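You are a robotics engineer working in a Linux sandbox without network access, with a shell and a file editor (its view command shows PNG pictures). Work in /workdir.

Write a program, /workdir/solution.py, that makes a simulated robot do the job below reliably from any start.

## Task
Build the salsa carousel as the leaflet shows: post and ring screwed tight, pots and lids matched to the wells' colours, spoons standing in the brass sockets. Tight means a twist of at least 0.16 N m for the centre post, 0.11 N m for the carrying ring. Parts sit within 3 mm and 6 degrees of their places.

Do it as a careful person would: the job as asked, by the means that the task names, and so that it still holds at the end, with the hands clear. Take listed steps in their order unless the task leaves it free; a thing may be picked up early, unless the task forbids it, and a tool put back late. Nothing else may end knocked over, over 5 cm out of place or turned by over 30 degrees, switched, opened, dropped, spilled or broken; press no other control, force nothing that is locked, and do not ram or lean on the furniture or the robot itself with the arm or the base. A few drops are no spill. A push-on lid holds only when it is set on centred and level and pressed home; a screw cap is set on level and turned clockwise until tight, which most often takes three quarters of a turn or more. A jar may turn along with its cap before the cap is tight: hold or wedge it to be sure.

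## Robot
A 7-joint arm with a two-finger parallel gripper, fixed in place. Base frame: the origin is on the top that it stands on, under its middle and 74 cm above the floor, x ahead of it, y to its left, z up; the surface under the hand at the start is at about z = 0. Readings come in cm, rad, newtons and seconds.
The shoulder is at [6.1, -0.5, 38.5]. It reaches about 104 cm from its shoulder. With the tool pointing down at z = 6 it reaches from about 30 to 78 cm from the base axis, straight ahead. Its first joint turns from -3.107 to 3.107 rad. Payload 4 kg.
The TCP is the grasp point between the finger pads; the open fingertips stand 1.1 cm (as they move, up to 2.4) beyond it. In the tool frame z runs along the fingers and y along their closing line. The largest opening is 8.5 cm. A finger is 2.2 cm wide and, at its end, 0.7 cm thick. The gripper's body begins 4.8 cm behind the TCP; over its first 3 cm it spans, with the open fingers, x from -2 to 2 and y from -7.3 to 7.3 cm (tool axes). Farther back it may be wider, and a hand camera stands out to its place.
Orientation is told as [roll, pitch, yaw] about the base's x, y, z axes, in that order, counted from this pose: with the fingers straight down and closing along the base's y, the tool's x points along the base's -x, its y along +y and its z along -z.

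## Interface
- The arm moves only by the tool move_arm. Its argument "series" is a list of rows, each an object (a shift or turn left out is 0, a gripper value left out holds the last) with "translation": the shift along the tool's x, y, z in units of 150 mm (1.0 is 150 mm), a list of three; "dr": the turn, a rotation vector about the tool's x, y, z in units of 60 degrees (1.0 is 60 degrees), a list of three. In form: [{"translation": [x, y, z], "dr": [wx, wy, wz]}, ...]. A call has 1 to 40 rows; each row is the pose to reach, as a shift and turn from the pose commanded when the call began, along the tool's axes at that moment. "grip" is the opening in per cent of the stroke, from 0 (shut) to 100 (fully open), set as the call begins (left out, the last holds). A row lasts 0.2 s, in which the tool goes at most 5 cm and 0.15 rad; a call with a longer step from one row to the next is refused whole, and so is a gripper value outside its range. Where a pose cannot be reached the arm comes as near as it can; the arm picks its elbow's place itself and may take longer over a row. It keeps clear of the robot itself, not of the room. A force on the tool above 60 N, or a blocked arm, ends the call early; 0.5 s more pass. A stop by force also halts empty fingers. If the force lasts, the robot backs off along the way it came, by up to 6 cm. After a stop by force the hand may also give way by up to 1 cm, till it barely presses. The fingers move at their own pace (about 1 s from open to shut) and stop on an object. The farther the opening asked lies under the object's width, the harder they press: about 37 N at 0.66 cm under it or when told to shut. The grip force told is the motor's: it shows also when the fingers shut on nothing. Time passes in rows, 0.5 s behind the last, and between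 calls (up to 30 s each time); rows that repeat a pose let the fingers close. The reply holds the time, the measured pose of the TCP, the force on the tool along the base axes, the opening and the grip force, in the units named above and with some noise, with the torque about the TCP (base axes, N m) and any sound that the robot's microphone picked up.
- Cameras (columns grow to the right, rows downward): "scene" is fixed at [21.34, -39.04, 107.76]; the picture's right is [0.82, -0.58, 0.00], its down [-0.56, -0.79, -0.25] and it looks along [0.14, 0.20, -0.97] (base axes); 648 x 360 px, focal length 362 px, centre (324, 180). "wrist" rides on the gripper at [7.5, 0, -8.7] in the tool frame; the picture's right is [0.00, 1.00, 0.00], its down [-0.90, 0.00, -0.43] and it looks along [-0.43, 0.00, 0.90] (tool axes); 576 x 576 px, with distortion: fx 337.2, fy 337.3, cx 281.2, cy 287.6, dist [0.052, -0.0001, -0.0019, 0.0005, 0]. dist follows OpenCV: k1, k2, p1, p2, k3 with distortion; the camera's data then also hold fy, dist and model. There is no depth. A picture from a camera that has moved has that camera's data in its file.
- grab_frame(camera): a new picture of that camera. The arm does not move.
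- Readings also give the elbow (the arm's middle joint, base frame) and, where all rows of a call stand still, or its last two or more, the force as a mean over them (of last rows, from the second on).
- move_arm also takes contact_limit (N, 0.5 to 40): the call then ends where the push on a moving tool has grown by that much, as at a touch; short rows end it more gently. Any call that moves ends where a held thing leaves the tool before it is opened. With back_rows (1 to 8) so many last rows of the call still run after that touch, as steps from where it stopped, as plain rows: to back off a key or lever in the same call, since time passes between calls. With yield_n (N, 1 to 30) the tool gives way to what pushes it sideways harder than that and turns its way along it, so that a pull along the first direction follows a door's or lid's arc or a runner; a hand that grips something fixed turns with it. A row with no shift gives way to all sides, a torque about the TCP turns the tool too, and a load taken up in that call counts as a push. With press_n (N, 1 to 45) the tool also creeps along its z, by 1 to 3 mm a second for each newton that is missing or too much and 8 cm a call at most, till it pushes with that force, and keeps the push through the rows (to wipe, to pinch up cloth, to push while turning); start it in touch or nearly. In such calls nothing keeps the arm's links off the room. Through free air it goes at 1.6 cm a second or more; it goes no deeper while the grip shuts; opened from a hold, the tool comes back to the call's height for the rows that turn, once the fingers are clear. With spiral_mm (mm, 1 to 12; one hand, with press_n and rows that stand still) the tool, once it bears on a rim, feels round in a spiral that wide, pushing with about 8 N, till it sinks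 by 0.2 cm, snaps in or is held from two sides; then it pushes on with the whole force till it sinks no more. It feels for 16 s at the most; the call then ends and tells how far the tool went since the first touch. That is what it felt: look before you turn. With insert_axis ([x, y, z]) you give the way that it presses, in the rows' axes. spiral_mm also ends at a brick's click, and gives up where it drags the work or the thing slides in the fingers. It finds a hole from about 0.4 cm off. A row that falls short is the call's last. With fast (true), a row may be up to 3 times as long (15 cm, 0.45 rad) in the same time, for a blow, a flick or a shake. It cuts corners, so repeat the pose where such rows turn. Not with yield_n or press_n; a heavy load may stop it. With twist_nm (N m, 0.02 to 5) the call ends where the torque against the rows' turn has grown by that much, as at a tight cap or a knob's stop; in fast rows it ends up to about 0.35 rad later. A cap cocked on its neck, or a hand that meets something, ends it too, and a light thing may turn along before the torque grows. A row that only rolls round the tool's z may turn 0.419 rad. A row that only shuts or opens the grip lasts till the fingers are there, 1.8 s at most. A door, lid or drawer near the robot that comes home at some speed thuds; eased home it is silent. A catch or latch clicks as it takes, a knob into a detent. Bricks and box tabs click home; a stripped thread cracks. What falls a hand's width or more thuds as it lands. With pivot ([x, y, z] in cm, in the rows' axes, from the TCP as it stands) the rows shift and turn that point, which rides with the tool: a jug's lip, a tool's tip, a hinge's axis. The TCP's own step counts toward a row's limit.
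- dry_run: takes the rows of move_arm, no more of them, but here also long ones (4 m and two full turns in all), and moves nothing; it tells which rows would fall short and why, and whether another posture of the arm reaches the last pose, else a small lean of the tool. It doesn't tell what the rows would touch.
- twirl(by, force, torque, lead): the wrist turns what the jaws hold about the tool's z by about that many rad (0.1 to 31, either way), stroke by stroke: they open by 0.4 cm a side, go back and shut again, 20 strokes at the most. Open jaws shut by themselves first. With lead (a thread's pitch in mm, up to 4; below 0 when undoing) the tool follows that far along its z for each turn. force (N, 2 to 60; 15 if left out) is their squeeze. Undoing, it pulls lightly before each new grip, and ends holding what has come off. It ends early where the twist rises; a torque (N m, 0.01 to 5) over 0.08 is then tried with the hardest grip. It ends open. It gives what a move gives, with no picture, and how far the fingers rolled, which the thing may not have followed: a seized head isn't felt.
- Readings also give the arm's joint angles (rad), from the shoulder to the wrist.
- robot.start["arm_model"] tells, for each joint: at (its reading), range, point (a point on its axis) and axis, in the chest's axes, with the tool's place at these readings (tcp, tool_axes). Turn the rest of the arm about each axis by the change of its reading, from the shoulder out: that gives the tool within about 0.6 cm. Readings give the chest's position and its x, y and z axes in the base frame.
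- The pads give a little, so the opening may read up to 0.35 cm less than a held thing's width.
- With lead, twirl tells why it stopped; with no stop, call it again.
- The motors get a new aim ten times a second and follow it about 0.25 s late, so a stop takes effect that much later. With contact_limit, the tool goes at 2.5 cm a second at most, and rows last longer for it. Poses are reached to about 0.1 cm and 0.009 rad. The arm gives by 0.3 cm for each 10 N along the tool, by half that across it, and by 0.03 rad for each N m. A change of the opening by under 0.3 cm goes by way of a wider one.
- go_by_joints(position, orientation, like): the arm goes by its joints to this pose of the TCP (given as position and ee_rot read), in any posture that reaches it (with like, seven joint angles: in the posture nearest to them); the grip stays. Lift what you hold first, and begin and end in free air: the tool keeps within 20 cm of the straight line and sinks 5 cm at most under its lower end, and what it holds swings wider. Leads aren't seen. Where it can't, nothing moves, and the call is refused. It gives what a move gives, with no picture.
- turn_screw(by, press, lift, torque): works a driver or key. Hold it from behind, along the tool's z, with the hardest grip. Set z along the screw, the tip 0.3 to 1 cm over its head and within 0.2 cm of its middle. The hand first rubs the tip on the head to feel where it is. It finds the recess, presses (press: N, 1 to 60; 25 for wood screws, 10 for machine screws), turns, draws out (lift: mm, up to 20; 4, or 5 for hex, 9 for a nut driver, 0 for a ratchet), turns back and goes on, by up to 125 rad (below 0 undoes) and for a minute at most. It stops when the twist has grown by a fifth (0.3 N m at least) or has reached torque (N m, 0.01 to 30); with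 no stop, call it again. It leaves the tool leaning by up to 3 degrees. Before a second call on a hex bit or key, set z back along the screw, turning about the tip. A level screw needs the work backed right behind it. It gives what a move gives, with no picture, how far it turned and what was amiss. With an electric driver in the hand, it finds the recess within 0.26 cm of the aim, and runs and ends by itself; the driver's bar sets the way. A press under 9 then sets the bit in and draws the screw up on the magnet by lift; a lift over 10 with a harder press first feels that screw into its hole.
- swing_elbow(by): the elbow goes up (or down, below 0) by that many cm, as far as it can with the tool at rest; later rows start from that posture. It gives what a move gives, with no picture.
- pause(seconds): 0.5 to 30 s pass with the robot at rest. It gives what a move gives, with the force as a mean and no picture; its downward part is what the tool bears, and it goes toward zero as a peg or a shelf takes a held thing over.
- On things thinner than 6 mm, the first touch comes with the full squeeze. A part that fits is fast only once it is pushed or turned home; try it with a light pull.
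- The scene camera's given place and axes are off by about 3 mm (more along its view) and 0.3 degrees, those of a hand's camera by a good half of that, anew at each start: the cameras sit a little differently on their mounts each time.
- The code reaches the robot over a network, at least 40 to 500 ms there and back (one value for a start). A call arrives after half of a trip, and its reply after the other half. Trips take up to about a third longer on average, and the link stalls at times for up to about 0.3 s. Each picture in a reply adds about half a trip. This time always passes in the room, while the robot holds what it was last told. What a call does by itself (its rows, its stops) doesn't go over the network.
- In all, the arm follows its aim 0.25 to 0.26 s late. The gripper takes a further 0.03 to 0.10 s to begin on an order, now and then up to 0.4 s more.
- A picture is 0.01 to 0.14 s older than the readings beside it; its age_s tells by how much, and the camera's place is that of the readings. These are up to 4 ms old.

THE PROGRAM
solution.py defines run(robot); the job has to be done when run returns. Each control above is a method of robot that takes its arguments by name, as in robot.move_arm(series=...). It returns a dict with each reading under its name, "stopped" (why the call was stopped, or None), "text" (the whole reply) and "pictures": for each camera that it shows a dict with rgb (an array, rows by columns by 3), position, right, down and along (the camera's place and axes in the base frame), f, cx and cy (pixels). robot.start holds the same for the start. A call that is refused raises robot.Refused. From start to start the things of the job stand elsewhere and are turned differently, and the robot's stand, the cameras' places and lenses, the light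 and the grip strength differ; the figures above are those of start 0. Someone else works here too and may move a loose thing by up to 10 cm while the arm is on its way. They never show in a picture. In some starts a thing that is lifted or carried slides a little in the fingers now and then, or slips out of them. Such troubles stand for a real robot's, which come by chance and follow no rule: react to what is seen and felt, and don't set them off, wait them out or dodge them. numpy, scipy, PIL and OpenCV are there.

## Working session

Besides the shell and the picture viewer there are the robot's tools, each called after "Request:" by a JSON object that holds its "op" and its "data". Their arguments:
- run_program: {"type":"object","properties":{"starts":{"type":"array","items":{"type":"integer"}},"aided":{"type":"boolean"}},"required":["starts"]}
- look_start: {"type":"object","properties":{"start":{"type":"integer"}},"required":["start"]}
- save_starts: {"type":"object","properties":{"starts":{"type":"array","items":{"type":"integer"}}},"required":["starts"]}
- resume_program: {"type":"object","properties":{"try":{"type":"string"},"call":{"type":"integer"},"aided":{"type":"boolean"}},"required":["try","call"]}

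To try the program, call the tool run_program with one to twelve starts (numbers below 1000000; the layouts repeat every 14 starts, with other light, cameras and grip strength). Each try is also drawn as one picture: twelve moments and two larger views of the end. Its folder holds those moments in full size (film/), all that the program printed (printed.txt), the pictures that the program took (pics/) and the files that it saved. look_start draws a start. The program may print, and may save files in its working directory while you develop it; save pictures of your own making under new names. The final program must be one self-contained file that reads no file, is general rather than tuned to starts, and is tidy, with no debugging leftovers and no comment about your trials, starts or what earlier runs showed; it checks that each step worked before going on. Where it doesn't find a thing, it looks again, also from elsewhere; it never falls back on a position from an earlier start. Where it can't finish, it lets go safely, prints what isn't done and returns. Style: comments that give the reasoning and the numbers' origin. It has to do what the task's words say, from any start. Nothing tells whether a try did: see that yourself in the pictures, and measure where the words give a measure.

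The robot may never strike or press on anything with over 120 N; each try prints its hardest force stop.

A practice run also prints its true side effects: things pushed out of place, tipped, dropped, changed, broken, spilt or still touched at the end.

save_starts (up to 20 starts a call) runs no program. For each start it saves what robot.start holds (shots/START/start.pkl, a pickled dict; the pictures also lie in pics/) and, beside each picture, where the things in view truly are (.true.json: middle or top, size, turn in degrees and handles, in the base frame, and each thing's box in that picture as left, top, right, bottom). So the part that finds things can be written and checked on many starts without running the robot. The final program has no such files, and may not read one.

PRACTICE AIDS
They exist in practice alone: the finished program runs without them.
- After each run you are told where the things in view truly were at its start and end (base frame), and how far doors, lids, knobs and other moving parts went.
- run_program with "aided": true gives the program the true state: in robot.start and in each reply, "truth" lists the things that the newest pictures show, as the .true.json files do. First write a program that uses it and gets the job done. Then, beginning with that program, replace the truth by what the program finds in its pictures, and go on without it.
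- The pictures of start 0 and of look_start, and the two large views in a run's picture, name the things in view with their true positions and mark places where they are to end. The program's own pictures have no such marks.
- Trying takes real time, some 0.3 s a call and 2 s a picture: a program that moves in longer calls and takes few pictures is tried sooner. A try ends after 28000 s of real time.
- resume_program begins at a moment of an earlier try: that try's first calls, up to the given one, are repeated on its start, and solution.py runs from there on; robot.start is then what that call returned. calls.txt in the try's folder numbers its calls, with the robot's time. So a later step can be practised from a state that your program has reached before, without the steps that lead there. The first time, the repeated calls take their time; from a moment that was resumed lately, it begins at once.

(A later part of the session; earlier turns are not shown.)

```bash
cd /workdir; grep TAP runs/031_start{70,72,81,82}/log.txt | cut -c1-200; cat dev/exp7.py; cat dev/mk.sh
```

```text
runs/031_start70/log.txt:TAP off [-0.07 -0.12 -0.  ] 17.54 1
runs/031_start70/log.txt:TAP 0 0 e0 0.00 -0.01 e1 0.01 -0.11 depth 1.26 F 0.5 -0.7 -0.6 dyaw 0.0 tilt 1 [0.01,-0.08,-0.0] 5.55
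runs/031_start70/log.txt:TAP -0.1 0 e0 -0.06 -0.03 e1 -0.10 0.08 depth 1.15 F 1.2 0.1 -0.3 dyaw 1.0 tilt 0 [0.06,-0.1,-0.0] 5.48
runs/031_start70/log.txt:TAP 0 -0.1 e0 -0.02 -0.11 e1 0.01 -0.13 depth 1.22 F 0.7 -0.8 -0.4 dyaw 0.0 tilt 0 [-0.02,-0.1,-0.0] 5.52
runs/031_start70/log.txt:TAP 0 0.1 e0 0.01 0.16 e1 0.12 0.15 depth 0.13 F -1.1 1.1 3.6 dyaw 0.0 tilt 1 [-0.04,-0.08,-0.0] 5.50
runs/031_start70/log.txt:TAP 0.1 0 e0 0.11 -0.04 e1 0.06 -0.03 depth 1.34 F 0.1 1.0 -0.5 dyaw 0.0 tilt 1 [0.0,-0.04,-0.0] 5.52
runs/031_start70/log.txt:TAP -0.1 -0.1 e0 -0.14 -0.09 e1 -0.10 0.01 depth 1.28 F 0.4 -1.3 -0.2 dyaw 0.0 tilt 1 [-0.06,-0.05,-0.0] 5.58
runs/031_start70/log.txt:TAP -0.1 0.1 e0 -0.05 0.11 e1 -0.15 0.12 depth 1.21 F -1.0 -0.1 -0.8 dyaw 0.0 tilt 1 [0.0,-0.04,-0.0] 5.51
runs/031_start70/log.txt:TAP 0.1 -0.1 e0 0.09 -0.06 e1 0.08 -0.12 depth 1.23 F -0.2 0.6 1.0 dyaw 0.0 tilt 1 [0.06,-0.08,-0.0] 5.53
runs/031_start70/log.txt:TAP 0.1 0.1 e0 0.10 0.06 e1 0.15 0.06 depth 0.10 F 0.0 0.4 3.2 dyaw 0.0 tilt 1 [0.04,-0.11,-0.0] 5.53
runs/031_start70/log.txt:TAP -0.2 0 e0 -0.18 -0.04 e1 -0.15 -0.01 depth 0.09 F -0.1 0.5 4.0 dyaw 0.0 tilt 1 [-0.06,-0.09,-0.0] 5.54
runs/031_start70/log.txt:TAP 0 -0.2 e0 -0.00 -0.17 e1 0.02 -0.16 depth 1.21 F -0.3 -0.7 -1.0 dyaw 0.0 tilt 1 [-0.02,-0.05,-0.0] 5.52
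runs/031_start70/log.txt:TAP 0 0.2 e0 0.01 0.19 e1 0.09 0.24 depth 0.13 F -0.4 0.3 3.5 dyaw -1.0 tilt 1 [0.02,-0.02,-0.0] 5.51
runs/031_start70/log.txt:TAP 0.2 0 e0 0.17 0.02 e1 0.17 -0.06 depth 1.42 F -0.0 0.6 0.3 dyaw 0.0 tilt 1 [-0.03,-0.05,-0.0] 5.55
runs/031_start70/log.txt:TAP -0.2 -0.1 e0 -0.20 -0.05 e1 -0.13 -0.05 depth 0.10 F -0.4 -0.1 3.3 dyaw 0.0 tilt 1 [-0.03,-0.11,-0.0] 5.54
runs/031_start70/log.txt:TAP -0.2 0.1 e0 -0.12 0.08 e1 -0.11 0.14 depth 0.11 F -0.8 -0.1 2.0 dyaw 0.0 tilt 1 [0.03,-0.06,-0.0] 5.46
runs/031_start70/log.txt:TAP -0.1 -0.2 e0 -0.14 -0.06 e1 -0.07 -0.22 depth 0.13 F -0.6 0.9 3.4 dyaw 0.0 tilt 1 [-0.01,-0.08,-0.0] 5.44
runs/031_start70/log.txt:TAP -0.1 0.2 e0 -0.11 0.18 e1 -0.06 0.15 depth 0.14 F 0.6 0.7 4.4 dyaw -1.0 tilt 1 [0.0,-0.08,-0.0] 5.47
runs/031_start70/log.txt:TAP 0.1 -0.2 e0 0.06 -0.30 e1 0.01 -0.15 depth 1.20 F 0.6 0.5 0.1 dyaw 0.0 tilt 1 [-0.03,0.03,-0.0] 5.53
runs/031_start70/log.txt:TAP 0.1 0.2 e0 0.07 0.24 e1 0.16 0.23 depth 0.15 F -0.9 0.5 3.7 dyaw 0.0 tilt 1 [-0.05,-0.08,-0.0] 5.48
runs/031_start70/log.txt:TAP 0.2 -0.1 e0 0.16 -0.12 e1 0.29 -0.17 depth 0.21 F -0.8 0.1 2.9 dyaw -1.0 tilt 1 [-0.09,-0.09,-0.0] 5.47
runs/031_start70/log.txt:TAP 0.2 0.1 e0 0.18 0.11 e1 0.31 0.15 depth 0.19 F 0.1 0.5 2.6 dyaw 0.0 tilt 1 [0.01,-0.01,-0.0] 5.44
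runs/031_start70/log.txt:TAP -0.2 -0.2 e0 -0.14 -0.15 e1 -0.17 -0.25 depth 0.15 F -1.0 0.7 2.5 dyaw 0.0 tilt 1 [-0.04,-0.08,-0.0] 5.47
runs/031_start70/log.txt:TAP -0.2 0.2 e0 -0.17 0.18 e1 -0.15 0.21 depth 0.14 F -0.0 1.3 3.3 dyaw 0.0 tilt 1 [0.01,-0.01,-0.0] 5.47
runs/031_start70/log.txt:TAP 0.2 -0.2 e0 0.19 -0.25 e1 0.33 -0.17 depth 0.20 F -0.3 -0.8 2.7 dyaw 0.0 tilt 1 [-0.07,-0.07,-0.0] 5.45
runs/031_start70/log.txt:TAP 0.2 0.2 e0 0.20 0.33 e1 0.21 0.20 depth 0.18 F -0.3 0.5 3.2 dyaw 0.0 tilt 1 [-0.07,-0.1,-0.0] 5.50
runs/031_start70/log.txt:TAP -0.3 0 e0 -0.35 0.03 e1 -0.27 -0.05 depth 0.12 F 0.8 -0.6 4.1 dyaw 0.0 tilt 1 [-0.06,-0.01,-0.0] 5.48
runs/031_start70/log.txt:TAP 0 -0.3 e0 -0.03 -0.37 e1 0.05 -0.41 depth 0.18 F 0.4 0.3 2.8 dyaw -1.0 tilt 1 [-0.08,-0.11,-0.0] 5.45
runs/031_start70/log.txt:TAP 0 0.3 e0 -0.03 0.35 e1 0.21 0.31 depth 0.17 F -0.5 -0.5 2.7 dyaw 0.0 tilt 1 [-0.05,-0.05,-0.0] 5.49
runs/031_start70/log.txt:TAP 0.3 0 e0 0.31 0.01 e1 0.44 -0.05 depth 0.23 F -0.9 -0.1 3.8 dyaw 0.0 tilt 1 [-0.03,-0.02,-0.0] 5.49
runs/031_start70/log.txt:TAP -0.3 -0.1 e0 -0.28 -0.19 e1 -0.30 -0.17 depth 0.13 F -1.0 0.4 4.5 dyaw 0.0 tilt 1 [0.0,-0.02,-0.0] 5.47
runs/031_start70/log.txt:TAP -0.3 0.1 e0 -0.28 0.12 e1 -0.32 0.12 depth 0.14 F -0.4 0.1 3.7 dyaw 0.0 tilt 1 [0.01,-0.02,-0.0] 5.50
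runs/031_start70/log.txt:TAP -0.1 -0.3 e0 -0.16 -0.27 e1 -0.07 -0.35 depth 0.16 F -1.2 0.6 3.4 dyaw 0.0 tilt 1 [-0.01,-0.02,-0.0] 5.49
runs/031_start70/log.txt:TAP -0.1 0.3 e0 -0.12 0.30 e1 -0.05 0.30 depth 0.15 F -0.7 -0.4 2.5 dyaw 0.0 tilt 1 [-0.06,-0.06,-0.0] 5.42
runs/031_start70/log.txt:TAP 0.1 -0.3 e0 0.12 -0.28 e1 0.15 -0.23 depth 1.24 F -0.2 0.9 -0.1 dyaw -1.0 tilt 1 [-0.08,-0.02,-0.0] 5.51
runs/031_start70/log.txt:TAP 0.1 0.3 e0 0.04 0.27 e1 0.07 0.29 depth 0.15 F 0.8 0.6 3.1 dyaw 0.0 tilt 1 [-0.07,-0.01,-0.0] 5.52
runs/031_start70/log.txt:TAP 0.3 -0.1 e0 0.30 -0.18 e1 0.49 -0.14 depth 0.21 F -0.9 -0.5 1.6 dyaw 0.0 tilt 1 [-0.07,-0.1,-0.0] 5.47
runs/031_start70/log.txt:TAP 0.3 0.1 e0 0.32 0.07 e1 0.40 0.05 depth 0.21 F -0.8 -0.2 2.7 dyaw 0.0 tilt 1 [-0.04,-0.06,-0.0] 5.53
runs/031_start70/log.txt:TAP -0.3 -0.2 e0 -0.30 -0.18 e1 -0.24 -0.21 depth 0.14 F 0.6 -0.1 4.1 dyaw 0.0 tilt 1 [-0.06,-0.11,-0.0] 5.48
runs/031_start70/log.txt:TAP -0.3 0.2 e0 -0.30 0.13 e1 -0.24 0.19 depth 0.16 F -0.2 0.4 3.8 dyaw -1.0 tilt 1 [-0.05,0.01,-0.0] 5.47
runs/031_start70/log.txt:TAP -0.2 -0.3 e0 -0.17 -0.24 e1 -0.27 -0.20 depth 0.13 F 0.0 1.0 3.4 dyaw 0.0 tilt 1 [-0.06,-0.02,-0.0] 5.49
runs/031_start70/log.txt:TAP -0.2 0.3 e0 -0.20 0.35 e1 -0.14 0.38 depth 0.13 F -0.9 0.3 3.9 dyaw 0.0 tilt 1 [0.0,0.0,-0.0] 5.45
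runs/031_start70/log.txt:TAP 0.2 -0.3 e0 0.22 -0.32 e1 0.25 -0.40 depth 0.22 F -0.2 0.1 2.3 dyaw 0.0 tilt 1 [-0.08,-0.02,-0.0] 5.51
runs/031_start70/log.txt:TAP 0.2 0.3 e0 0.17 0.33 e1 0.29 0.16 depth 0.23 F -1.0 -0.1 3.4 dyaw 0.0 tilt 1 [-0.07,0.03,-0.0] 5.52
runs/031_start70/log.txt:TAP 0.3 -0.2 e0 0.26 -0.22 e1 0.38 -0.27 depth 0.22 F 0.0 0.3 2.7 dyaw 0.0 tilt 1 [-0.02,0.0,-0.0] 5.44
runs/031_start70/log.txt:TAP 0.3 0.2 e0 0.31 0.25 e1 0.29 0.14 depth 0.20 F -0.5 -0.1 3.3 dyaw 0.0 tilt 1 [-0.1,-0.07,-0.0] 5.50
runs/031_start72/log.txt:TAP off [-0.05 -0.12 -0.  ] 17.71 1
runs/031_start72/log.txt:TAP 0 0 e0 -0.08 0.00 e1 -0.00 0.02 depth 1.25 F -0.5 -0.2 0.1 dyaw 0.0 tilt 1 [-0.05,-0.1,-0.0] 5.59
runs/031_start72/log.txt:TAP -0.1 0 e0 -0.14 -0.00 e1 -0.08 -0.02 depth 1.20 F 0.6 0.2 -0.4 dyaw 0.0 tilt 1 [-0.05,-0.03,-0.0] 5.62
runs/031_start72/log.txt:TAP 0 -0.1 e0 0.02 -0.07 e1 -0.00 -0.13 depth 1.19 F 0.5 -0.2 -0.1 dyaw 0.0 tilt 0 [-0.05,-0.07,-0.0] 5.59
runs/031_start72/log.txt:TAP 0 0.1 e0 -0.04 0.08 e1 0.03 0.06 depth 1.20 F 0.4 -0.3 1.0 dyaw 0.0 tilt 1 [-0.09,-0.08,-0.0] 5.55
runs/031_start72/log.txt:TAP 0.1 0 e0 0.09 0.03 e1 0.09 0.02 depth 1.16 F -0.6 0.3 0.2 dyaw 0.0 tilt 1 [-0.06,0.03,-0.0] 5.55
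runs/031_start72/log.txt:TAP -0.1 -0.1 e0 -0.10 -0.11 e1 -0.07 -0.12 depth 0.11 F -0.9 -0.2 0.1 dyaw 0.0 tilt 1 [-0.09,-0.07,-0.0] 5.57
runs/031_start72/log.txt:TAP -0.1 0.1 e0 -0.11 0.15 e1 -0.06 0.12 depth 1.18 F -0.0 0.1 -0.2 dyaw 0.0 tilt 1 [-0.06,-0.07,-0.0] 5.62
runs/031_start72/log.txt:TAP 0.1 -0.1 e0 0.10 -0.11 e1 0.13 -0.12 depth 0.10 F -0.2 0.5 1.6 dyaw 0.0 tilt 1 [-0.01,-0.03,-0.0] 5.61
runs/031_start72/log.txt:TAP 0.1 0.1 e0 0.16 0.05 e1 0.14 0.11 depth 1.22 F -0.4 -0.3 0.2 dyaw 0.0 tilt 0 [-0.04,-0.07,-0.0] 5.61
runs/031_start72/log.txt:TAP -0.2 0 e0 -0.27 0.04 e1 -0.17 -0.01 depth 0.15 F 0.2 0.1 1.4 dyaw 0.0 tilt 1 [-0.11,-0.07,-0.0] 5.56
runs/031_start72/log.txt:TAP 0 -0.2 e0 -0.01 -0.22 e1 0.01 -0.16 depth 0.11 F 0.9 0.2 1.0 dyaw 0.0 tilt 1 [0.01,-0.03,-0.0] 5.52
runs/031_start72/log.txt:TAP 0 0.2 e0 0.02 0.24 e1 0.03 0.17 depth 1.28 F 0.0 -0.1 -0.8 dyaw 0.0 tilt 1 [-0.04,-0.1,-0.0] 5.55
runs/031_start72/log.txt:TAP 0.2 0 e0 0.15 -0.04 e1 0.15 0.02 depth 1.20 F -0.2 -0.5 -0.6 dyaw 0.0 tilt 1 [-0.1,-0.12,-0.0] 5.62
runs/031_start72/log.txt:TAP -0.2 -0.1 e0 -0.21 -0.10 e1 -0.18 -0.09 depth 0.15 F -0.2 -0.5 2.2 dyaw 0.0 tilt 1 [-0.1,-0.1,-0.0] 5.58
runs/031_start72/log.txt:TAP -0.2 0.1 e0 -0.15 0.10 e1 -0.21 0.17 depth 0.13 F -1.0 -0.4 2.0 dyaw 0.0 tilt 1 [-0.06,-0.1,-0.0] 5.54
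runs/031_start72/log.txt:TAP -0.1 -0.2 e0 -0.06 -0.22 e1 -0.08 -0.21 depth 0.14 F 0.4 0.1 1.5 dyaw 1.0 tilt 1 [-0.06,-0.1,-0.0] 5.58
runs/031_start72/log.txt:TAP -0.1 0.2 e0 -0.14 0.21 e1 -0.08 0.23 depth 0.12 F 0.1 0.0 2.6 dyaw 0.0 tilt 1 [-0.1,-0.07,-0.0] 5.58
runs/031_start72/log.txt:TAP 0.1 -0.2 e0 0.17 -0.26 e1 0.21 -0.23 depth 0.13 F 0.5 -0.6 2.1 dyaw 0.0 tilt 1 [-0.05,-0.11,-0.0] 5.56
runs/031_start72/log.txt:TAP 0.1 0.2 e0 0.08 0.15 e1 0.12 0.25 depth 1.23 F -0.6 -0.9 -0.1 dyaw 1.0 tilt 1 [-0.08,-0.09,-0.0] 5.60
runs/031_start72/log.txt:TAP 0.2 -0.1 e0 0.18 -0.06 e1 0.26 -0.13 depth 0.16 F 0.0 -0.1 1.8 dyaw 0.0 tilt 1 [-0.06,-0.13,-0.0] 5.53
runs/031_start72/log.txt:TAP 0.2 0.1 e0 0.22 0.08 e1 0.20 0.13 depth 1.22 F -0.2 -1.2 0.8 dyaw 1.0 tilt 1 [-0.11,-0.08,-0.0] 5.62
runs/031_start72/log.txt:TAP -0.2 -0.2 e0 -0.21 -0.20 e1 -0.11 -0.20 depth 0.14 F 0.5 -1.1 1.9 dyaw 0.0 tilt 1 [-0.1,-0.09,-0.0] 5.54
runs/031_start72/log.txt:TAP -0.2 0.2 e0 -0.20 0.20 e1 -0.15 0.15 depth 0.14 F 0.0 0.4 1.6 dyaw 0.0 tilt 1 [-0.13,-0.09,-0.0] 5.60
runs/031_start72/log.txt:TAP 0.2 -0.2 e0 0.26 -0.20 e1 0.20 -0.22 depth 0.14 F -0.4 -0.2 3.0 dyaw 0.0 tilt 1 [-0.06,-0.11,-0.0] 5.62
runs/031_start72/log.txt:TAP 0.2 0.2 e0 0.22 0.25 e1 0.26 0.25 depth 0.18 F -0.1 -0.6 3.0 dyaw 0.0 tilt 1 [-0.03,-0.15,-0.0] 5.56
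runs/031_start72/log.txt:TAP -0.3 0 e0 -0.36 0.00 e1 -0.23 -0.06 depth 0.15 F -0.7 -0.5 2.6 dyaw 0.0 tilt 1 [-0.1,-0.11,-0.0] 5.60
runs/031_start72/log.txt:TAP 0 -0.3 e0 0.01 -0.30 e1 0.07 -0.25 depth 0.15 F -0.4 -0.1 2.2 dyaw 0.0 tilt 1 [-0.11,-0.09,-0.0] 5.59
runs/031_start72/log.txt:TAP 0 0.3 e0 0.01 0.35 e1 0.05 0.32 depth 0.28 F 0.7 0.0 0.2 dyaw 1.0 tilt 1 [-0.04,-0.07,-0.0] 5.59
runs/031_start72/log.txt:TAP 0.3 0 e0 0.23 -0.00 e1 0.30 -0.02 depth 0.18 F -0.0 0.1 1.7 dyaw 0.0 tilt 1 [-0.07,-0.08,-0.0] 5.57
runs/031_start72/log.txt:TAP -0.3 -0.1 e0 -0.27 -0.08 e1 -0.14 -0.11 depth 0.14 F 0.4 -0.0 3.6 dyaw 0.0 tilt 1 [-0.12,-0.11,-0.0] 5.61
runs/031_start72/log.txt:TAP -0.3 0.1 e0 -0.27 0.08 e1 -0.27 0.14 depth 0.16 F -0.6 -0.1 2.7 dyaw 0.0 tilt 1 [-0.13,-0.15,-0.0] 5.54
runs/031_start72/log.txt:TAP -0.1 -0.3 e0 -0.13 -0.31 e1 -0.07 -0.29 depth 0.14 F -0.3 0.5 1.6 dyaw 0.0 tilt 2 [-0.06,-0.09,-0.0] 5.55
runs/031_start72/log.txt:TAP -0.1 0.3 e0 -0.10 0.32 e1 -0.06 0.35 depth 0.19 F -0.6 -0.6 3.3 dyaw 0.0 tilt 1 [-0.09,-0.08,-0.0] 5.58
runs/031_start72/log.txt:TAP 0.1 -0.3 e0 0.09 -0.28 e1 0.14 -0.28 depth 0.19 F -0.3 -0.6 3.0 dyaw 0.0 tilt 1 [-0.08,-0.17,-0.0] 5.56
runs/031_start72/log.txt:TAP 0.1 0.3 e0 0.10 0.34 e1 0.13 0.44 depth 0.19 F -1.1 -0.6 3.0 dyaw 1.0 tilt 1 [-0.04,-0.16,-0.0] 5.59
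runs/031_start72/log.txt:TAP 0.3 -0.1 e0 0.30 -0.13 e1 0.28 -0.07 depth 0.20 F -0.0 -0.3 2.6 dyaw 0.0 tilt 2 [-0.11,-0.17,-0.0] 5.54
runs/031_start72/log.txt:TAP 0.3 0.1 e0 0.29 0.10 e1 0.42 0.17 depth 0.25 F -0.9 -0.6 3.4 dyaw 0.0 tilt 2 [-0.1,-0.12,-0.0] 5.54
runs/031_start72/log.txt:TAP -0.3 -0.2 e0 -0.30 -0.13 e1 -0.32 -0.08 depth 0.16 F -0.4 -0.1 3.1 dyaw 0.0 tilt 2 [-0.04,-0.18,-0.0] 5.58
runs/031_start72/log.txt:TAP -0.3 0.2 e0 -0.33 0.24 e1 -0.28 0.29 depth 0.18 F -1.1 0.1 2.4 dyaw 0.0 tilt 2 [-0.15,-0.2,-0.0] 5.59
runs/031_start72/log.txt:TAP -0.2 -0.3 e0 -0.22 -0.29 e1 -0.13 -0.24 depth 0.19 F 0.2 0.2 3.5 dyaw 0.0 tilt 2 [-0.08,-0.15,-0.0] 5.53
runs/031_start72/log.txt:TAP -0.2 0.3 e0 -0.19 0.30 e1 -0.20 0.36 depth 0.18 F -0.6 0.1 3.3 dyaw 0.0 tilt 2 [-0.05,-0.15,-0.0] 5.52
runs/031_start72/log.txt:TAP 0.2 -0.3 e0 0.20 -0.32 e1 0.24 -0.29 depth 0.21 F -1.1 -0.7 2.9 dyaw 0.0 tilt 2 [-0.09,-0.12,-0.0] 5.57
runs/031_start72/log.txt:TAP 0.2 0.3 e0 0.26 0.35 e1 0.17 0.30 depth 1.26 F 0.6 -0.2 0.2 dyaw 1.0 tilt 2 [-0.11,-0.17,-0.0] 5.57
runs/031_start72/log.txt:TAP 0.3 -0.2 e0 0.34 -0.18 e1 0.32 -0.13 depth 0.25 F -0.9 -0.5 2.2 dyaw 0.0 tilt 2 [-0.1,-0.11,-0.0] 5.60
runs/031_start72/log.txt:TAP 0.3 0.2 e0 0.32 0.18 e1 0.37 0.25 depth 0.25 F -0.4 -1.0 2.7 dyaw 0.0 tilt 2 [-0.09,-0.14,-0.0] 5.51
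runs/031_start81/log.txt:TAP off [ 0.02 -0.12 -0.  ] 17.520000000000003 1
runs/031_start81/log.txt:TAP 0 0 e0 0.01 -0.01 e1 -0.05 0.07 depth 1.30 F 0.4 -0.6 -0.5 dyaw 1.0 tilt 1 [-0.07,-0.09,-0.0] 5.49
runs/031_start81/log.txt:TAP -0.1 0 e0 -0.05 0.05 e1 -0.08 -0.00 depth 1.16 F 0.2 -0.5 -0.3 dyaw 0.0 tilt 1 [-0.05,-0.06,-0.0] 5.41
runs/031_start81/log.txt:TAP 0 -0.1 e0 -0.01 -0.11 e1 0.05 -0.11 depth 1.28 F 1.0 0.5 0.0 dyaw 0.0 tilt 1 [-0.06,-0.06,-0.0] 5.43
runs/031_start81/log.txt:TAP 0 0.1 e0 -0.05 0.09 e1 0.02 0.03 depth 1.19 F 0.2 -0.8 0.2 dyaw 0.0 tilt 1 [0.03,-0.07,-0.0] 5.45
runs/031_start81/log.txt:TAP 0.1 0 e0 0.03 -0.02 e1 0.14 0.02 depth 1.15 F 0.7 -0.1 -0.6 dyaw 0.0 tilt 1 [0.06,-0.01,-0.0] 5.44
runs/031_start81/log.txt:TAP -0.1 -0.1 e0 -0.07 -0.12 e1 -0.02 -0.08 depth 1.13 F 0.8 -0.1 0.0 dyaw 0.0 tilt 1 [0.01,-0.07,-0.0] 5.40
runs/031_start81/log.txt:TAP -0.1 0.1 e0 -0.10 0.11 e1 -0.09 0.09 depth 1.28 F 0.2 0.1 -0.3 dyaw 0.0 tilt 1 [-0.05,-0.02,-0.0] 5.45
runs/031_start81/log.txt:TAP 0.1 -0.1 e0 0.10 -0.14 e1 0.17 -0.12 depth 0.21 F -0.4 -0.1 2.9 dyaw 0.0 tilt 1 [0.0,-0.01,-0.0] 5.47
runs/031_start81/log.txt:TAP 0.1 0.1 e0 0.10 0.02 e1 0.13 0.09 depth 1.29 F -0.5 -0.2 0.4 dyaw 1.0 tilt 1 [-0.04,-0.03,-0.0] 5.40
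runs/031_start81/log.txt:TAP -0.2 0 e0 -0.20 -0.04 e1 -0.16 -0.06 depth 0.14 F 0.3 0.5 4.1 dyaw -1.0 tilt 1 [0.07,-0.07,-0.0] 5.44
runs/031_start81/log.txt:TAP 0 -0.2 e0 0.00 -0.17 e1 -0.00 -0.27 depth 1.32 F 0.6 -0.2 0.4 dyaw -1.0 tilt 1 [0.04,-0.05,-0.0] 5.44
runs/031_start81/log.txt:TAP 0 0.2 e0 0.01 0.19 e1 0.01 0.15 depth 0.15 F -0.2 -0.5 3.5 dyaw 0.0 tilt 1 [0.0,-0.09,-0.0] 5.46
runs/031_start81/log.txt:TAP 0.2 0 e0 0.17 -0.01 e1 0.26 0.06 depth 0.22 F 0.3 -0.6 2.5 dyaw 0.0 tilt 1 [-0.01,-0.06,-0.0] 5.42
runs/031_start81/log.txt:TAP -0.2 -0.1 e0 -0.18 -0.07 e1 -0.19 -0.10 depth 0.14 F -0.4 0.7 3.7 dyaw 0.0 tilt 1 [-0.04,-0.04,-0.0] 5.45
runs/031_start81/log.txt:TAP -0.2 0.1 e0 -0.20 0.10 e1 -0.18 0.12 depth 0.17 F -1.0 1.4 2.8 dyaw 0.0 tilt 1 [0.0,0.01,-0.0] 5.36
runs/031_start81/log.txt:TAP -0.1 -0.2 e0 -0.10 -0.22 e1 -0.03 -0.20 depth 0.16 F -0.2 1.1 4.4 dyaw -1.0 tilt 1 [-0.02,-0.04,-0.0] 5.46
runs/031_start81/log.txt:TAP -0.1 0.2 e0 -0.09 0.15 e1 -0.13 0.19 depth 0.11 F 0.2 1.1 3.5 dyaw 0.0 tilt 1 [-0.01,-0.04,-0.0] 5.46
runs/031_start81/log.txt:TAP 0.1 -0.2 e0 0.06 -0.16 e1 0.11 -0.13 depth 1.29 F -0.2 -0.1 0.3 dyaw 0.0 tilt 1 [-0.05,-0.14,-0.0] 5.43
runs/031_start81/log.txt:TAP 0.1 0.2 e0 0.09 0.23 e1 0.13 0.22 depth 0.18 F -0.9 0.9 3.7 dyaw 0.0 tilt 1 [-0.07,-0.07,-0.0] 5.49
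runs/031_start81/log.txt:TAP 0.2 -0.1 e0 0.28 -0.05 e1 0.26 -0.15 depth 0.18 F -1.4 0.1 3.1 dyaw -1.0 tilt 1 [-0.01,-0.02,-0.0] 5.43
runs/031_start81/log.txt:TAP 0.2 0.1 e0 0.18 0.14 e1 0.24 0.10 depth 1.18 F -1.3 0.8 0.3 dyaw 1.0 tilt 1 [0.03,-0.11,-0.0] 5.48
runs/031_start81/log.txt:TAP -0.2 -0.2 e0 -0.17 -0.17 e1 -0.17 -0.22 depth 0.14 F -0.1 0.2 2.0 dyaw 0.0 tilt 1 [0.05,-0.03,-0.0] 5.46
runs/031_start81/log.txt:TAP -0.2 0.2 e0 -0.21 0.15 e1 -0.16 0.17 depth 0.12 F 1.0 0.3 2.5 dyaw 0.0 tilt 1 [-0.09,-0.02,-0.0] 5.46
runs/031_start81/log.txt:TAP 0.2 -0.2 e0 0.19 -0.24 e1 0.24 -0.30 depth 0.11 F 0.2 -0.1 2.4 dyaw 0.0 tilt 1 [-0.02,-0.06,-0.0] 5.48
runs/031_start81/log.txt:TAP 0.2 0.2 e0 0.26 0.22 e1 0.27 0.26 depth 0.13 F -0.6 -0.6 2.1 dyaw 0.0 tilt 1 [-0.01,-0.01,-0.0] 5.39
runs/031_start81/log.txt:TAP -0.3 0 e0 -0.28 0.05 e1 -0.26 -0.05 depth 0.10 F -0.5 -0.1 3.3 dyaw -1.0 tilt 1 [0.0,-0.04,-0.0] 5.39
runs/031_start81/log.txt:TAP 0 -0.3 e0 0.02 -0.34 e1 0.09 -0.37 depth 0.14 F -0.9 0.5 3.4 dyaw 0.0 tilt 1 [0.05,-0.02,-0.0] 5.38
runs/031_start81/log.txt:TAP 0 0.3 e0 0.01 0.26 e1 0.07 0.21 depth 0.14 F -0.3 -0.3 2.7 dyaw 0.0 tilt 1 [0.0,-0.04,-0.0] 5.43
runs/031_start81/log.txt:TAP 0.3 0 e0 0.39 -0.02 e1 0.37 -0.04 depth 0.21 F 0.6 0.5 3.0 dyaw 0.0 tilt 1 [-0.04,-0.03,-0.0] 5.45
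runs/031_start81/log.txt:TAP -0.3 -0.1 e0 -0.29 -0.10 e1 -0.22 -0.19 depth 0.18 F -1.3 0.3 3.6 dyaw 0.0 tilt 1 [-0.04,-0.02,-0.0] 5.43
runs/031_start81/log.txt:TAP -0.3 0.1 e0 -0.31 0.07 e1 -0.16 0.12 depth 0.14 F -0.9 0.4 3.0 dyaw 0.0 tilt 1 [-0.02,-0.03,-0.0] 5.41
runs/031_start81/log.txt:TAP -0.1 -0.3 e0 -0.08 -0.36 e1 -0.05 -0.36 depth 0.16 F -0.7 1.1 1.9 dyaw 0.0 tilt 1 [-0.06,-0.09,-0.0] 5.38
runs/031_start81/log.txt:TAP -0.1 0.3 e0 -0.12 0.36 e1 -0.05 0.29 depth 0.18 F -1.3 0.4 2.8 dyaw 0.0 tilt 1 [-0.04,-0.1,-0.0] 5.47
runs/031_start81/log.txt:TAP 0.1 -0.3 e0 0.09 -0.31 e1 0.09 -0.26 depth 0.18 F -0.5 0.4 3.4 dyaw 0.0 tilt 1 [-0.04,-0.07,-0.0] 5.43
runs/031_start81/log.txt:TAP 0.1 0.3 e0 0.10 0.30 e1 0.13 0.29 depth 0.19 F 0.2 -0.0 2.9 dyaw 0.0 tilt 1 [-0.01,-0.01,-0.0] 5.44
runs/031_start81/log.txt:TAP 0.3 -0.1 e0 0.37 -0.10 e1 0.39 -0.11 depth 0.22 F -0.3 -0.3 2.7 dyaw 0.0 tilt 1 [0.02,-0.09,-0.0] 5.41
runs/031_start81/log.txt:TAP 0.3 0.1 e0 0.29 0.13 e1 0.34 0.13 depth 0.20 F -0.8 0.5 2.9 dyaw 0.0 tilt 1 [-0.05,-0.09,-0.0] 5.45
runs/031_start81/log.txt:TAP -0.3 -0.2 e0 -0.28 -0.22 e1 -0.30 -0.21 depth 0.17 F -1.2 0.2 2.5 dyaw 0.0 tilt 1 [-0.06,-0.13,-0.0] 5.40
runs/031_start81/log.txt:TAP -0.3 0.2 e0 -0.33 0.23 e1 -0.29 0.18 depth 0.15 F -1.2 0.5 4.0 dyaw 0.0 tilt 1 [0.0,-0.02,-0.0] 5.41
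runs/031_start81/log.txt:TAP -0.2 -0.3 e0 -0.20 -0.29 e1 -0.10 -0.32 depth 0.17 F -0.9 -0.3 2.4 dyaw 0.0 tilt 1 [0.02,-0.05,-0.0] 5.44
runs/031_start81/log.txt:TAP -0.2 0.3 e0 -0.22 0.29 e1 -0.10 0.19 depth 0.16 F -0.4 0.8 2.9 dyaw -1.0 tilt 1 [-0.03,-0.11,-0.0] 5.35
runs/031_start81/log.txt:TAP 0.2 -0.3 e0 0.23 -0.31 e1 0.28 -0.34 depth 0.19 F -0.3 -0.0 3.3 dyaw 0.0 tilt 1 [-0.1,-0.03,-0.0] 5.39
runs/031_start81/log.txt:TAP 0.2 0.3 e0 0.24 0.27 e1 0.20 0.33 depth 0.19 F 0.0 0.0 3.6 dyaw 0.0 tilt 1 [-0.06,-0.02,-0.0] 5.42
runs/031_start81/log.txt:TAP 0.3 -0.2 e0 0.28 -0.23 e1 0.32 -0.12 depth 0.25 F -0.4 0.6 3.5 dyaw 0.0 tilt 1 [-0.06,-0.11,-0.0] 5.38
runs/031_start81/log.txt:TAP 0.3 0.2 e0 0.28 0.22 e1 0.31 0.21 depth 0.23 F -0.1 0.0 3.2 dyaw 0.0 tilt 1 [0.01,-0.05,-0.0] 5.40
runs/031_start82/log.txt:TAP off [ 0.03 -0.03 -0.  ] 17.59 1
runs/031_start82/log.txt:TAP 0 0 e0 -0.04 -0.01 e1 -0.01 0.05 depth 1.21 F 0.3 -0.2 0.4 dyaw 0.0 tilt 1 [0.08,-0.01,-0.0] 5.51
runs/031_start82/log.txt:TAP -0.1 0 e0 -0.12 0.01 e1 -0.11 0.01 depth 1.20 F 1.3 -1.3 0.1 dyaw 0.0 tilt 1 [0.09,0.09,-0.0] 5.49
runs/031_start82/log.txt:TAP 0 -0.1 e0 0.00 -0.07 e1 -0.02 0.02 depth 1.20 F -0.4 0.3 1.3 dyaw 0.0 tilt 0 [0.05,-0.04,-0.0] 5.50
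runs/031_start82/log.txt:TAP 0 0.1 e0 0.01 0.13 e1 0.04 0.10 depth 1.19 F 0.5 -0.2 -0.6 dyaw 0.0 tilt 0 [0.02,0.04,-0.0] 5.55
runs/031_start82/log.txt:TAP 0.1 0 e0 0.10 0.01 e1 0.13 0.01 depth 1.19 F 0.2 0.9 -0.5 dyaw 0.0 tilt 1 [0.04,0.02,-0.0] 5.58
runs/031_start82/log.txt:TAP -0.1 -0.1 e0 -0.13 -0.13 e1 -0.05 -0.09 depth 1.26 F -0.4 0.5 -0.1 dyaw -1.0 tilt 0 [0.04,0.07,-0.0] 5.53
runs/031_start82/log.txt:TAP -0.1 0.1 e0 -0.09 0.09 e1 -0.05 -0.04 depth 1.18 F -0.2 0.5 -0.2 dyaw 0.0 tilt 0 [0.02,-0.01,-0.0] 5.51
runs/031_start82/log.txt:TAP 0.1 -0.1 e0 0.18 -0.14 e1 0.22 -0.10 depth 0.09 F 0.3 -0.4 2.1 dyaw 0.0 tilt 0 [0.0,-0.03,-0.0] 5.55
runs/031_start82/log.txt:TAP 0.1 0.1 e0 0.13 0.18 e1 0.08 0.12 depth 1.32 F -0.6 -0.9 0.2 dyaw 0.0 tilt 1 [0.11,-0.02,-0.0] 5.56
runs/031_start82/log.txt:TAP -0.2 0 e0 -0.18 0.02 e1 -0.20 -0.01 depth 0.20 F -1.0 0.7 0.2 dyaw 0.0 tilt 0 [0.07,0.0,-0.0] 5.54
runs/031_start82/log.txt:TAP 0 -0.2 e0 0.04 -0.16 e1 0.08 -0.27 depth 0.12 F -0.2 -0.1 2.9 dyaw 0.0 tilt 0 [0.07,0.07,-0.0] 5.46
runs/031_start82/log.txt:TAP 0 0.2 e0 0.00 0.21 e1 0.12 0.14 depth 0.15 F -1.5 -0.2 2.8 dyaw 0.0 tilt 1 [0.04,0.02,-0.0] 5.53
runs/031_start82/log.txt:TAP 0.2 0 e0 0.26 -0.02 e1 0.14 0.01 depth 1.28 F -0.5 -0.1 0.9 dyaw 0.0 tilt 0 [0.06,-0.03,-0.0] 5.55
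runs/031_start82/log.txt:TAP -0.2 -0.1 e0 -0.17 -0.08 e1 -0.18 -0.12 depth 0.06 F 0.5 -0.6 2.9 dyaw 0.0 tilt 1 [0.01,0.0,-0.0] 5.48
runs/031_start82/log.txt:TAP -0.2 0.1 e0 -0.19 0.09 e1 -0.20 0.05 depth 0.14 F -0.4 0.2 3.1 dyaw -1.0 tilt 0 [0.02,0.06,-0.0] 5.55
runs/031_start82/log.txt:TAP -0.1 -0.2 e0 -0.19 -0.23 e1 -0.13 -0.19 depth 0.07 F -0.5 0.7 2.6 dyaw 0.0 tilt 0 [0.03,0.04,-0.0] 5.48
runs/031_start82/log.txt:TAP -0.1 0.2 e0 -0.13 0.22 e1 -0.10 0.19 depth 0.10 F -0.1 -0.2 3.3 dyaw 0.0 tilt 1 [0.02,0.01,-0.0] 5.51
runs/031_start82/log.txt:TAP 0.1 -0.2 e0 0.06 -0.20 e1 0.15 -0.26 depth 0.17 F -0.3 0.4 3.5 dyaw 0.0 tilt 1 [0.04,-0.06,-0.0] 5.55
runs/031_start82/log.txt:TAP 0.1 0.2 e0 0.12 0.21 e1 0.02 0.16 depth 0.12 F -0.3 -0.4 3.1 dyaw 0.0 tilt 0 [0.05,-0.04,-0.0] 5.47
runs/031_start82/log.txt:TAP 0.2 -0.1 e0 0.21 -0.10 e1 0.26 -0.08 depth 0.30 F -0.2 1.1 -0.2 dyaw 0.0 tilt 1 [0.03,-0.08,-0.0] 5.53
runs/031_start82/log.txt:TAP 0.2 0.1 e0 0.23 0.09 e1 0.22 0.13 depth 0.13 F -1.1 -0.5 2.7 dyaw 0.0 tilt 1 [0.0,-0.1,-0.0] 5.55
runs/031_start82/log.txt:TAP -0.2 -0.2 e0 -0.12 -0.23 e1 -0.18 -0.15 depth 0.08 F -0.5 -0.1 1.3 dyaw 0.0 tilt 1 [0.08,-0.03,-0.0] 5.45
runs/031_start82/log.txt:TAP -0.2 0.2 e0 -0.20 0.17 e1 -0.20 0.17 depth 0.12 F -0.6 0.8 3.6 dyaw -1.0 tilt 1 [0.07,-0.01,-0.0] 5.49
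runs/031_start82/log.txt:TAP 0.2 -0.2 e0 0.20 -0.17 e1 0.15 -0.15 depth 1.24 F 0.4 0.1 0.0 dyaw -1.0 tilt 1 [0.1,0.02,-0.0] 5.46
runs/031_start82/log.txt:TAP 0.2 0.2 e0 0.18 0.18 e1 0.16 0.18 depth 0.15 F 0.5 -0.1 1.9 dyaw 0.0 tilt 0 [0.07,0.06,-0.0] 5.51
runs/031_start82/log.txt:TAP -0.3 0 e0 -0.29 0.03 e1 -0.30 0.05 depth 0.11 F -0.8 0.6 2.9 dyaw 0.0 tilt 0 [0.01,0.06,-0.0] 5.52
runs/031_start82/log.txt:TAP 0 -0.3 e0 -0.04 -0.34 e1 0.06 -0.39 depth 0.16 F -0.3 0.7 2.7 dyaw 0.0 tilt 1 [0.05,-0.01,-0.0] 5.46
runs/031_start82/log.txt:TAP 0 0.3 e0 0.01 0.40 e1 0.09 0.37 depth 0.15 F -0.6 0.5 4.0 dyaw -1.0 tilt 1 [0.07,0.02,-0.0] 5.50
runs/031_start82/log.txt:TAP 0.3 0 e0 0.23 -0.02 e1 0.35 0.06 depth 0.18 F -0.1 0.6 3.1 dyaw 0.0 tilt 1 [0.01,-0.07,-0.0] 5.49
runs/031_start82/log.txt:TAP -0.3 -0.1 e0 -0.27 -0.10 e1 -0.24 -0.18 depth 0.09 F -0.1 0.8 3.6 dyaw 0.0 tilt 1 [0.05,-0.08,-0.0] 5.54
runs/031_start82/log.txt:TAP -0.3 0.1 e0 -0.30 0.15 e1 -0.23 0.06 depth 0.10 F -0.4 -0.4 3.2 dyaw 0.0 tilt 1 [0.07,-0.05,-0.0] 5.52
runs/031_start82/log.txt:TAP -0.1 -0.3 e0 -0.08 -0.31 e1 -0.10 -0.36 depth 0.11 F 0.2 -0.4 3.4 dyaw 0.0 tilt 0 [0.03,0.01,-0.0] 5.51
runs/031_start82/log.txt:TAP -0.1 0.3 e0 -0.11 0.32 e1 -0.05 0.24 depth 0.13 F -0.4 -0.0 3.4 dyaw 0.0 tilt 1 [-0.03,-0.05,-0.0] 5.47
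runs/031_start82/log.txt:TAP 0.1 -0.3 e0 0.02 -0.27 e1 0.12 -0.36 depth 0.14 F 0.1 0.6 3.1 dyaw -1.0 tilt 0 [0.06,-0.03,-0.0] 5.51
runs/031_start82/log.txt:TAP 0.1 0.3 e0 0.10 0.32 e1 0.13 0.22 depth 0.14 F 0.6 1.4 3.6 dyaw 0.0 tilt 1 [0.0,-0.12,-0.0] 5.56
runs/031_start82/log.txt:TAP 0.3 -0.1 e0 0.34 -0.11 e1 0.41 -0.18 depth 0.17 F 0.7 0.2 3.3 dyaw 0.0 tilt 0 [0.06,0.02,-0.0] 5.50
runs/031_start82/log.txt:TAP 0.3 0.1 e0 0.40 0.06 e1 0.38 0.07 depth 0.18 F 0.1 0.4 2.6 dyaw 0.0 tilt 1 [0.06,0.0,-0.0] 5.51
runs/031_start82/log.txt:TAP -0.3 -0.2 e0 -0.30 -0.19 e1 -0.29 -0.21 depth 0.10 F -0.9 0.9 1.5 dyaw 0.0 tilt 1 [0.05,-0.02,-0.0] 5.54
runs/031_start82/log.txt:TAP -0.3 0.2 e0 -0.35 0.26 e1 -0.28 0.20 depth 0.12 F 0.3 1.3 3.5 dyaw 0.0 tilt 1 [0.02,-0.04,-0.0] 5.55
runs/031_start82/log.txt:TAP -0.2 -0.3 e0 -0.21 -0.31 e1 -0.09 -0.33 depth 0.15 F 0.3 -0.1 2.8 dyaw -1.0 tilt 1 [0.06,0.01,-0.0] 5.53
runs/031_start82/log.txt:TAP -0.2 0.3 e0 -0.15 0.28 e1 -0.10 0.30 depth 0.14 F 0.4 0.2 3.6 dyaw 0.0 tilt 1 [0.08,0.0,-0.0] 5.53
runs/031_start82/log.txt:TAP 0.2 -0.3 e0 0.23 -0.33 e1 0.23 -0.39 depth 0.17 F -0.9 0.1 2.5 dyaw 0.0 tilt 1 [0.06,-0.08,-0.0] 5.51
runs/031_start82/log.txt:TAP 0.2 0.3 e0 0.22 0.19 e1 0.30 0.17 depth 0.17 F -1.1 -0.4 3.1 dyaw 0.0 tilt 1 [-0.03,-0.04,-0.0] 5.55
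runs/031_start82/log.txt:TAP 0.3 -0.2 e0 0.26 -0.18 e1 0.37 -0.30 depth 0.17 F -0.2 0.2 2.7 dyaw 0.0 tilt 1 [0.04,-0.02,-0.0] 5.52
runs/031_start82/log.txt:TAP 0.3 0.2 e0 0.27 0.21 e1 0.46 0.16 depth 0.53 F -0.8 -0.4 2.9 dyaw 0.0 tilt 1 [-0.03,-0.03,-0.0] 5.18

_FEET={0:(36.0,-5.9),1:(29.5,24.9),2:(31.6,23.9),3:(29.0,24.2),4:(30.2,26.6),5:(29.0,24.6),6:(30.5,23.6),7:(28.5,25.0),8:(29.4,23.8),9:(29.5,24.7),10:(32.1,27.4),11:(29.2,25.2),12:(29.7,26.2),13:(27.9,27.9)}
_PLAN={6:'N',0:'T',2:'T',12:'T',11:'T',4:(-4.5,23.0),13:(2,21.5),8:(-4.8,39),10:(-2,25),7:(-4.8,30),3:(9,23)}
def _taps(job,robot):
    arm=job.arm; back=arm.aim
    def tr():
        T=robot._r.grab_frame(camera='wrist')['truth']
        t=next(t for t in T if t['name']=='turntable'); s=min((t for t in T if t['name']=='salsa spoon'),key=lambda t:np.linalg.norm(t['centre'][:2]-arm.pose.p[:2]))
        P=upright(*t['centre'][:2],0,np.radians(t['yaw'])+PI/2); k=min(P(SOCKETS),key=lambda k:np.linalg.norm(k[:2]-s['centre'][:2]))
        return k,unit(flat(k-P.p)),np.array(s['centre']),s['tilt'],t['yaw']
    k,rad,s,tl,yaw=tr(); off=flat(s-arm.pose.p); R=arm.aim.R; z=arm.pose.p[2]-(s[2]-5.4)+6.66
    _p('TAP off',off,z,tl)
    for a,b in sorted(itertools.product((-0.3,-0.2,-0.1,0,0.1,0.2,0.3),repeat=2),key=lambda ab:np.hypot(*ab))[:45]:
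        tan=np.cross(UP,rad); goal=Pose(k+a*rad+b*tan-off+(z+0.5)*UP,R)
        arm.line(goal); arm.settle(goal); p0=arm.pose.p
        arm.shift(-1.7*UP,step=0.5,contact_limit=5,touching=True); p1=arm.pose.p; F=np.array(arm.reply['ft_force'])
        e0,e1=flat(p0)+off-k,flat(p1)+off-k
        arm.line(goal)
        k,rad,s,tl,y2=tr(); off=flat(s-arm.pose.p)
        _p('TAP',a,b,'e0 %.2f %.2f e1 %.2f %.2f depth %.2f F %.1f %.1f %.1f dyaw %.1f tilt %s'%(e0@rad,e0@tan,e1@rad,e1@tan,z-p1[2],F@rad,F@tan,F[2],y2-yaw,tl),_r(off),'%.2f'%(arm.pose.p[2]-s[2])); yaw=y2
def _experiment(robot):
    foot=next(t for t in robot.start['truth'] if t['name']=='carousel foot')['centre']
    L=min(_FEET,key=lambda k:np.linalg.norm(np.array(_FEET[k])-foot[:2])); plan=_PLAN.get(L,'N'); print('plan',L,plan)
    if plan=='N': return _run(robot)
    job=Job(robot); arm=job.arm; job.survey()
    def step(part): job.persist(part.name,lambda:job.fit_part(part))
    if plan=='T':
        for part in [job.bearing,job.turntable]+job.pots+job.lids: step(part)
        lower=Job.lower
        def lo(self,part,home): _taps(job,robot); raise KeyboardInterrupt
        Job.lower=lo
        try: step(job.spoons[0])
        except KeyboardInterrupt: pass
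        return
    step(job.bearing); T=job.turntable; home=T.pose; H=T.handles
    k=int(np.argmax([home(s)@level(0.6) for s in SOCKETS])); T.handles=H[16*k:16*k+16]
    job.persist('push',lambda:job.take(T)); T.handles=H
    arm.shift(flat(np.array(plan+(0,))-T.pose.p),step=1.0,contact_limit=12); _p('PUSHED',_r(T.pose.p))
    job.let_go(T,T.pose); job.look(job.viewpoint(job.foot.pose.p,24,PI)); T.put(home)
    step(T); job.stand_clear(); print('done')
#!/bin/bash
# dev build: core + harness (+ optional experiment file); "final" builds the core alone
cd /workdir/src
if [ "$1" = final ]; then cat [a-y]_*.py > ../solution.py; else cat [a-z]_*.py $1 > ../solution.py; fi
python -m py_compile ../solution.py && wc -l ../solution.py
```

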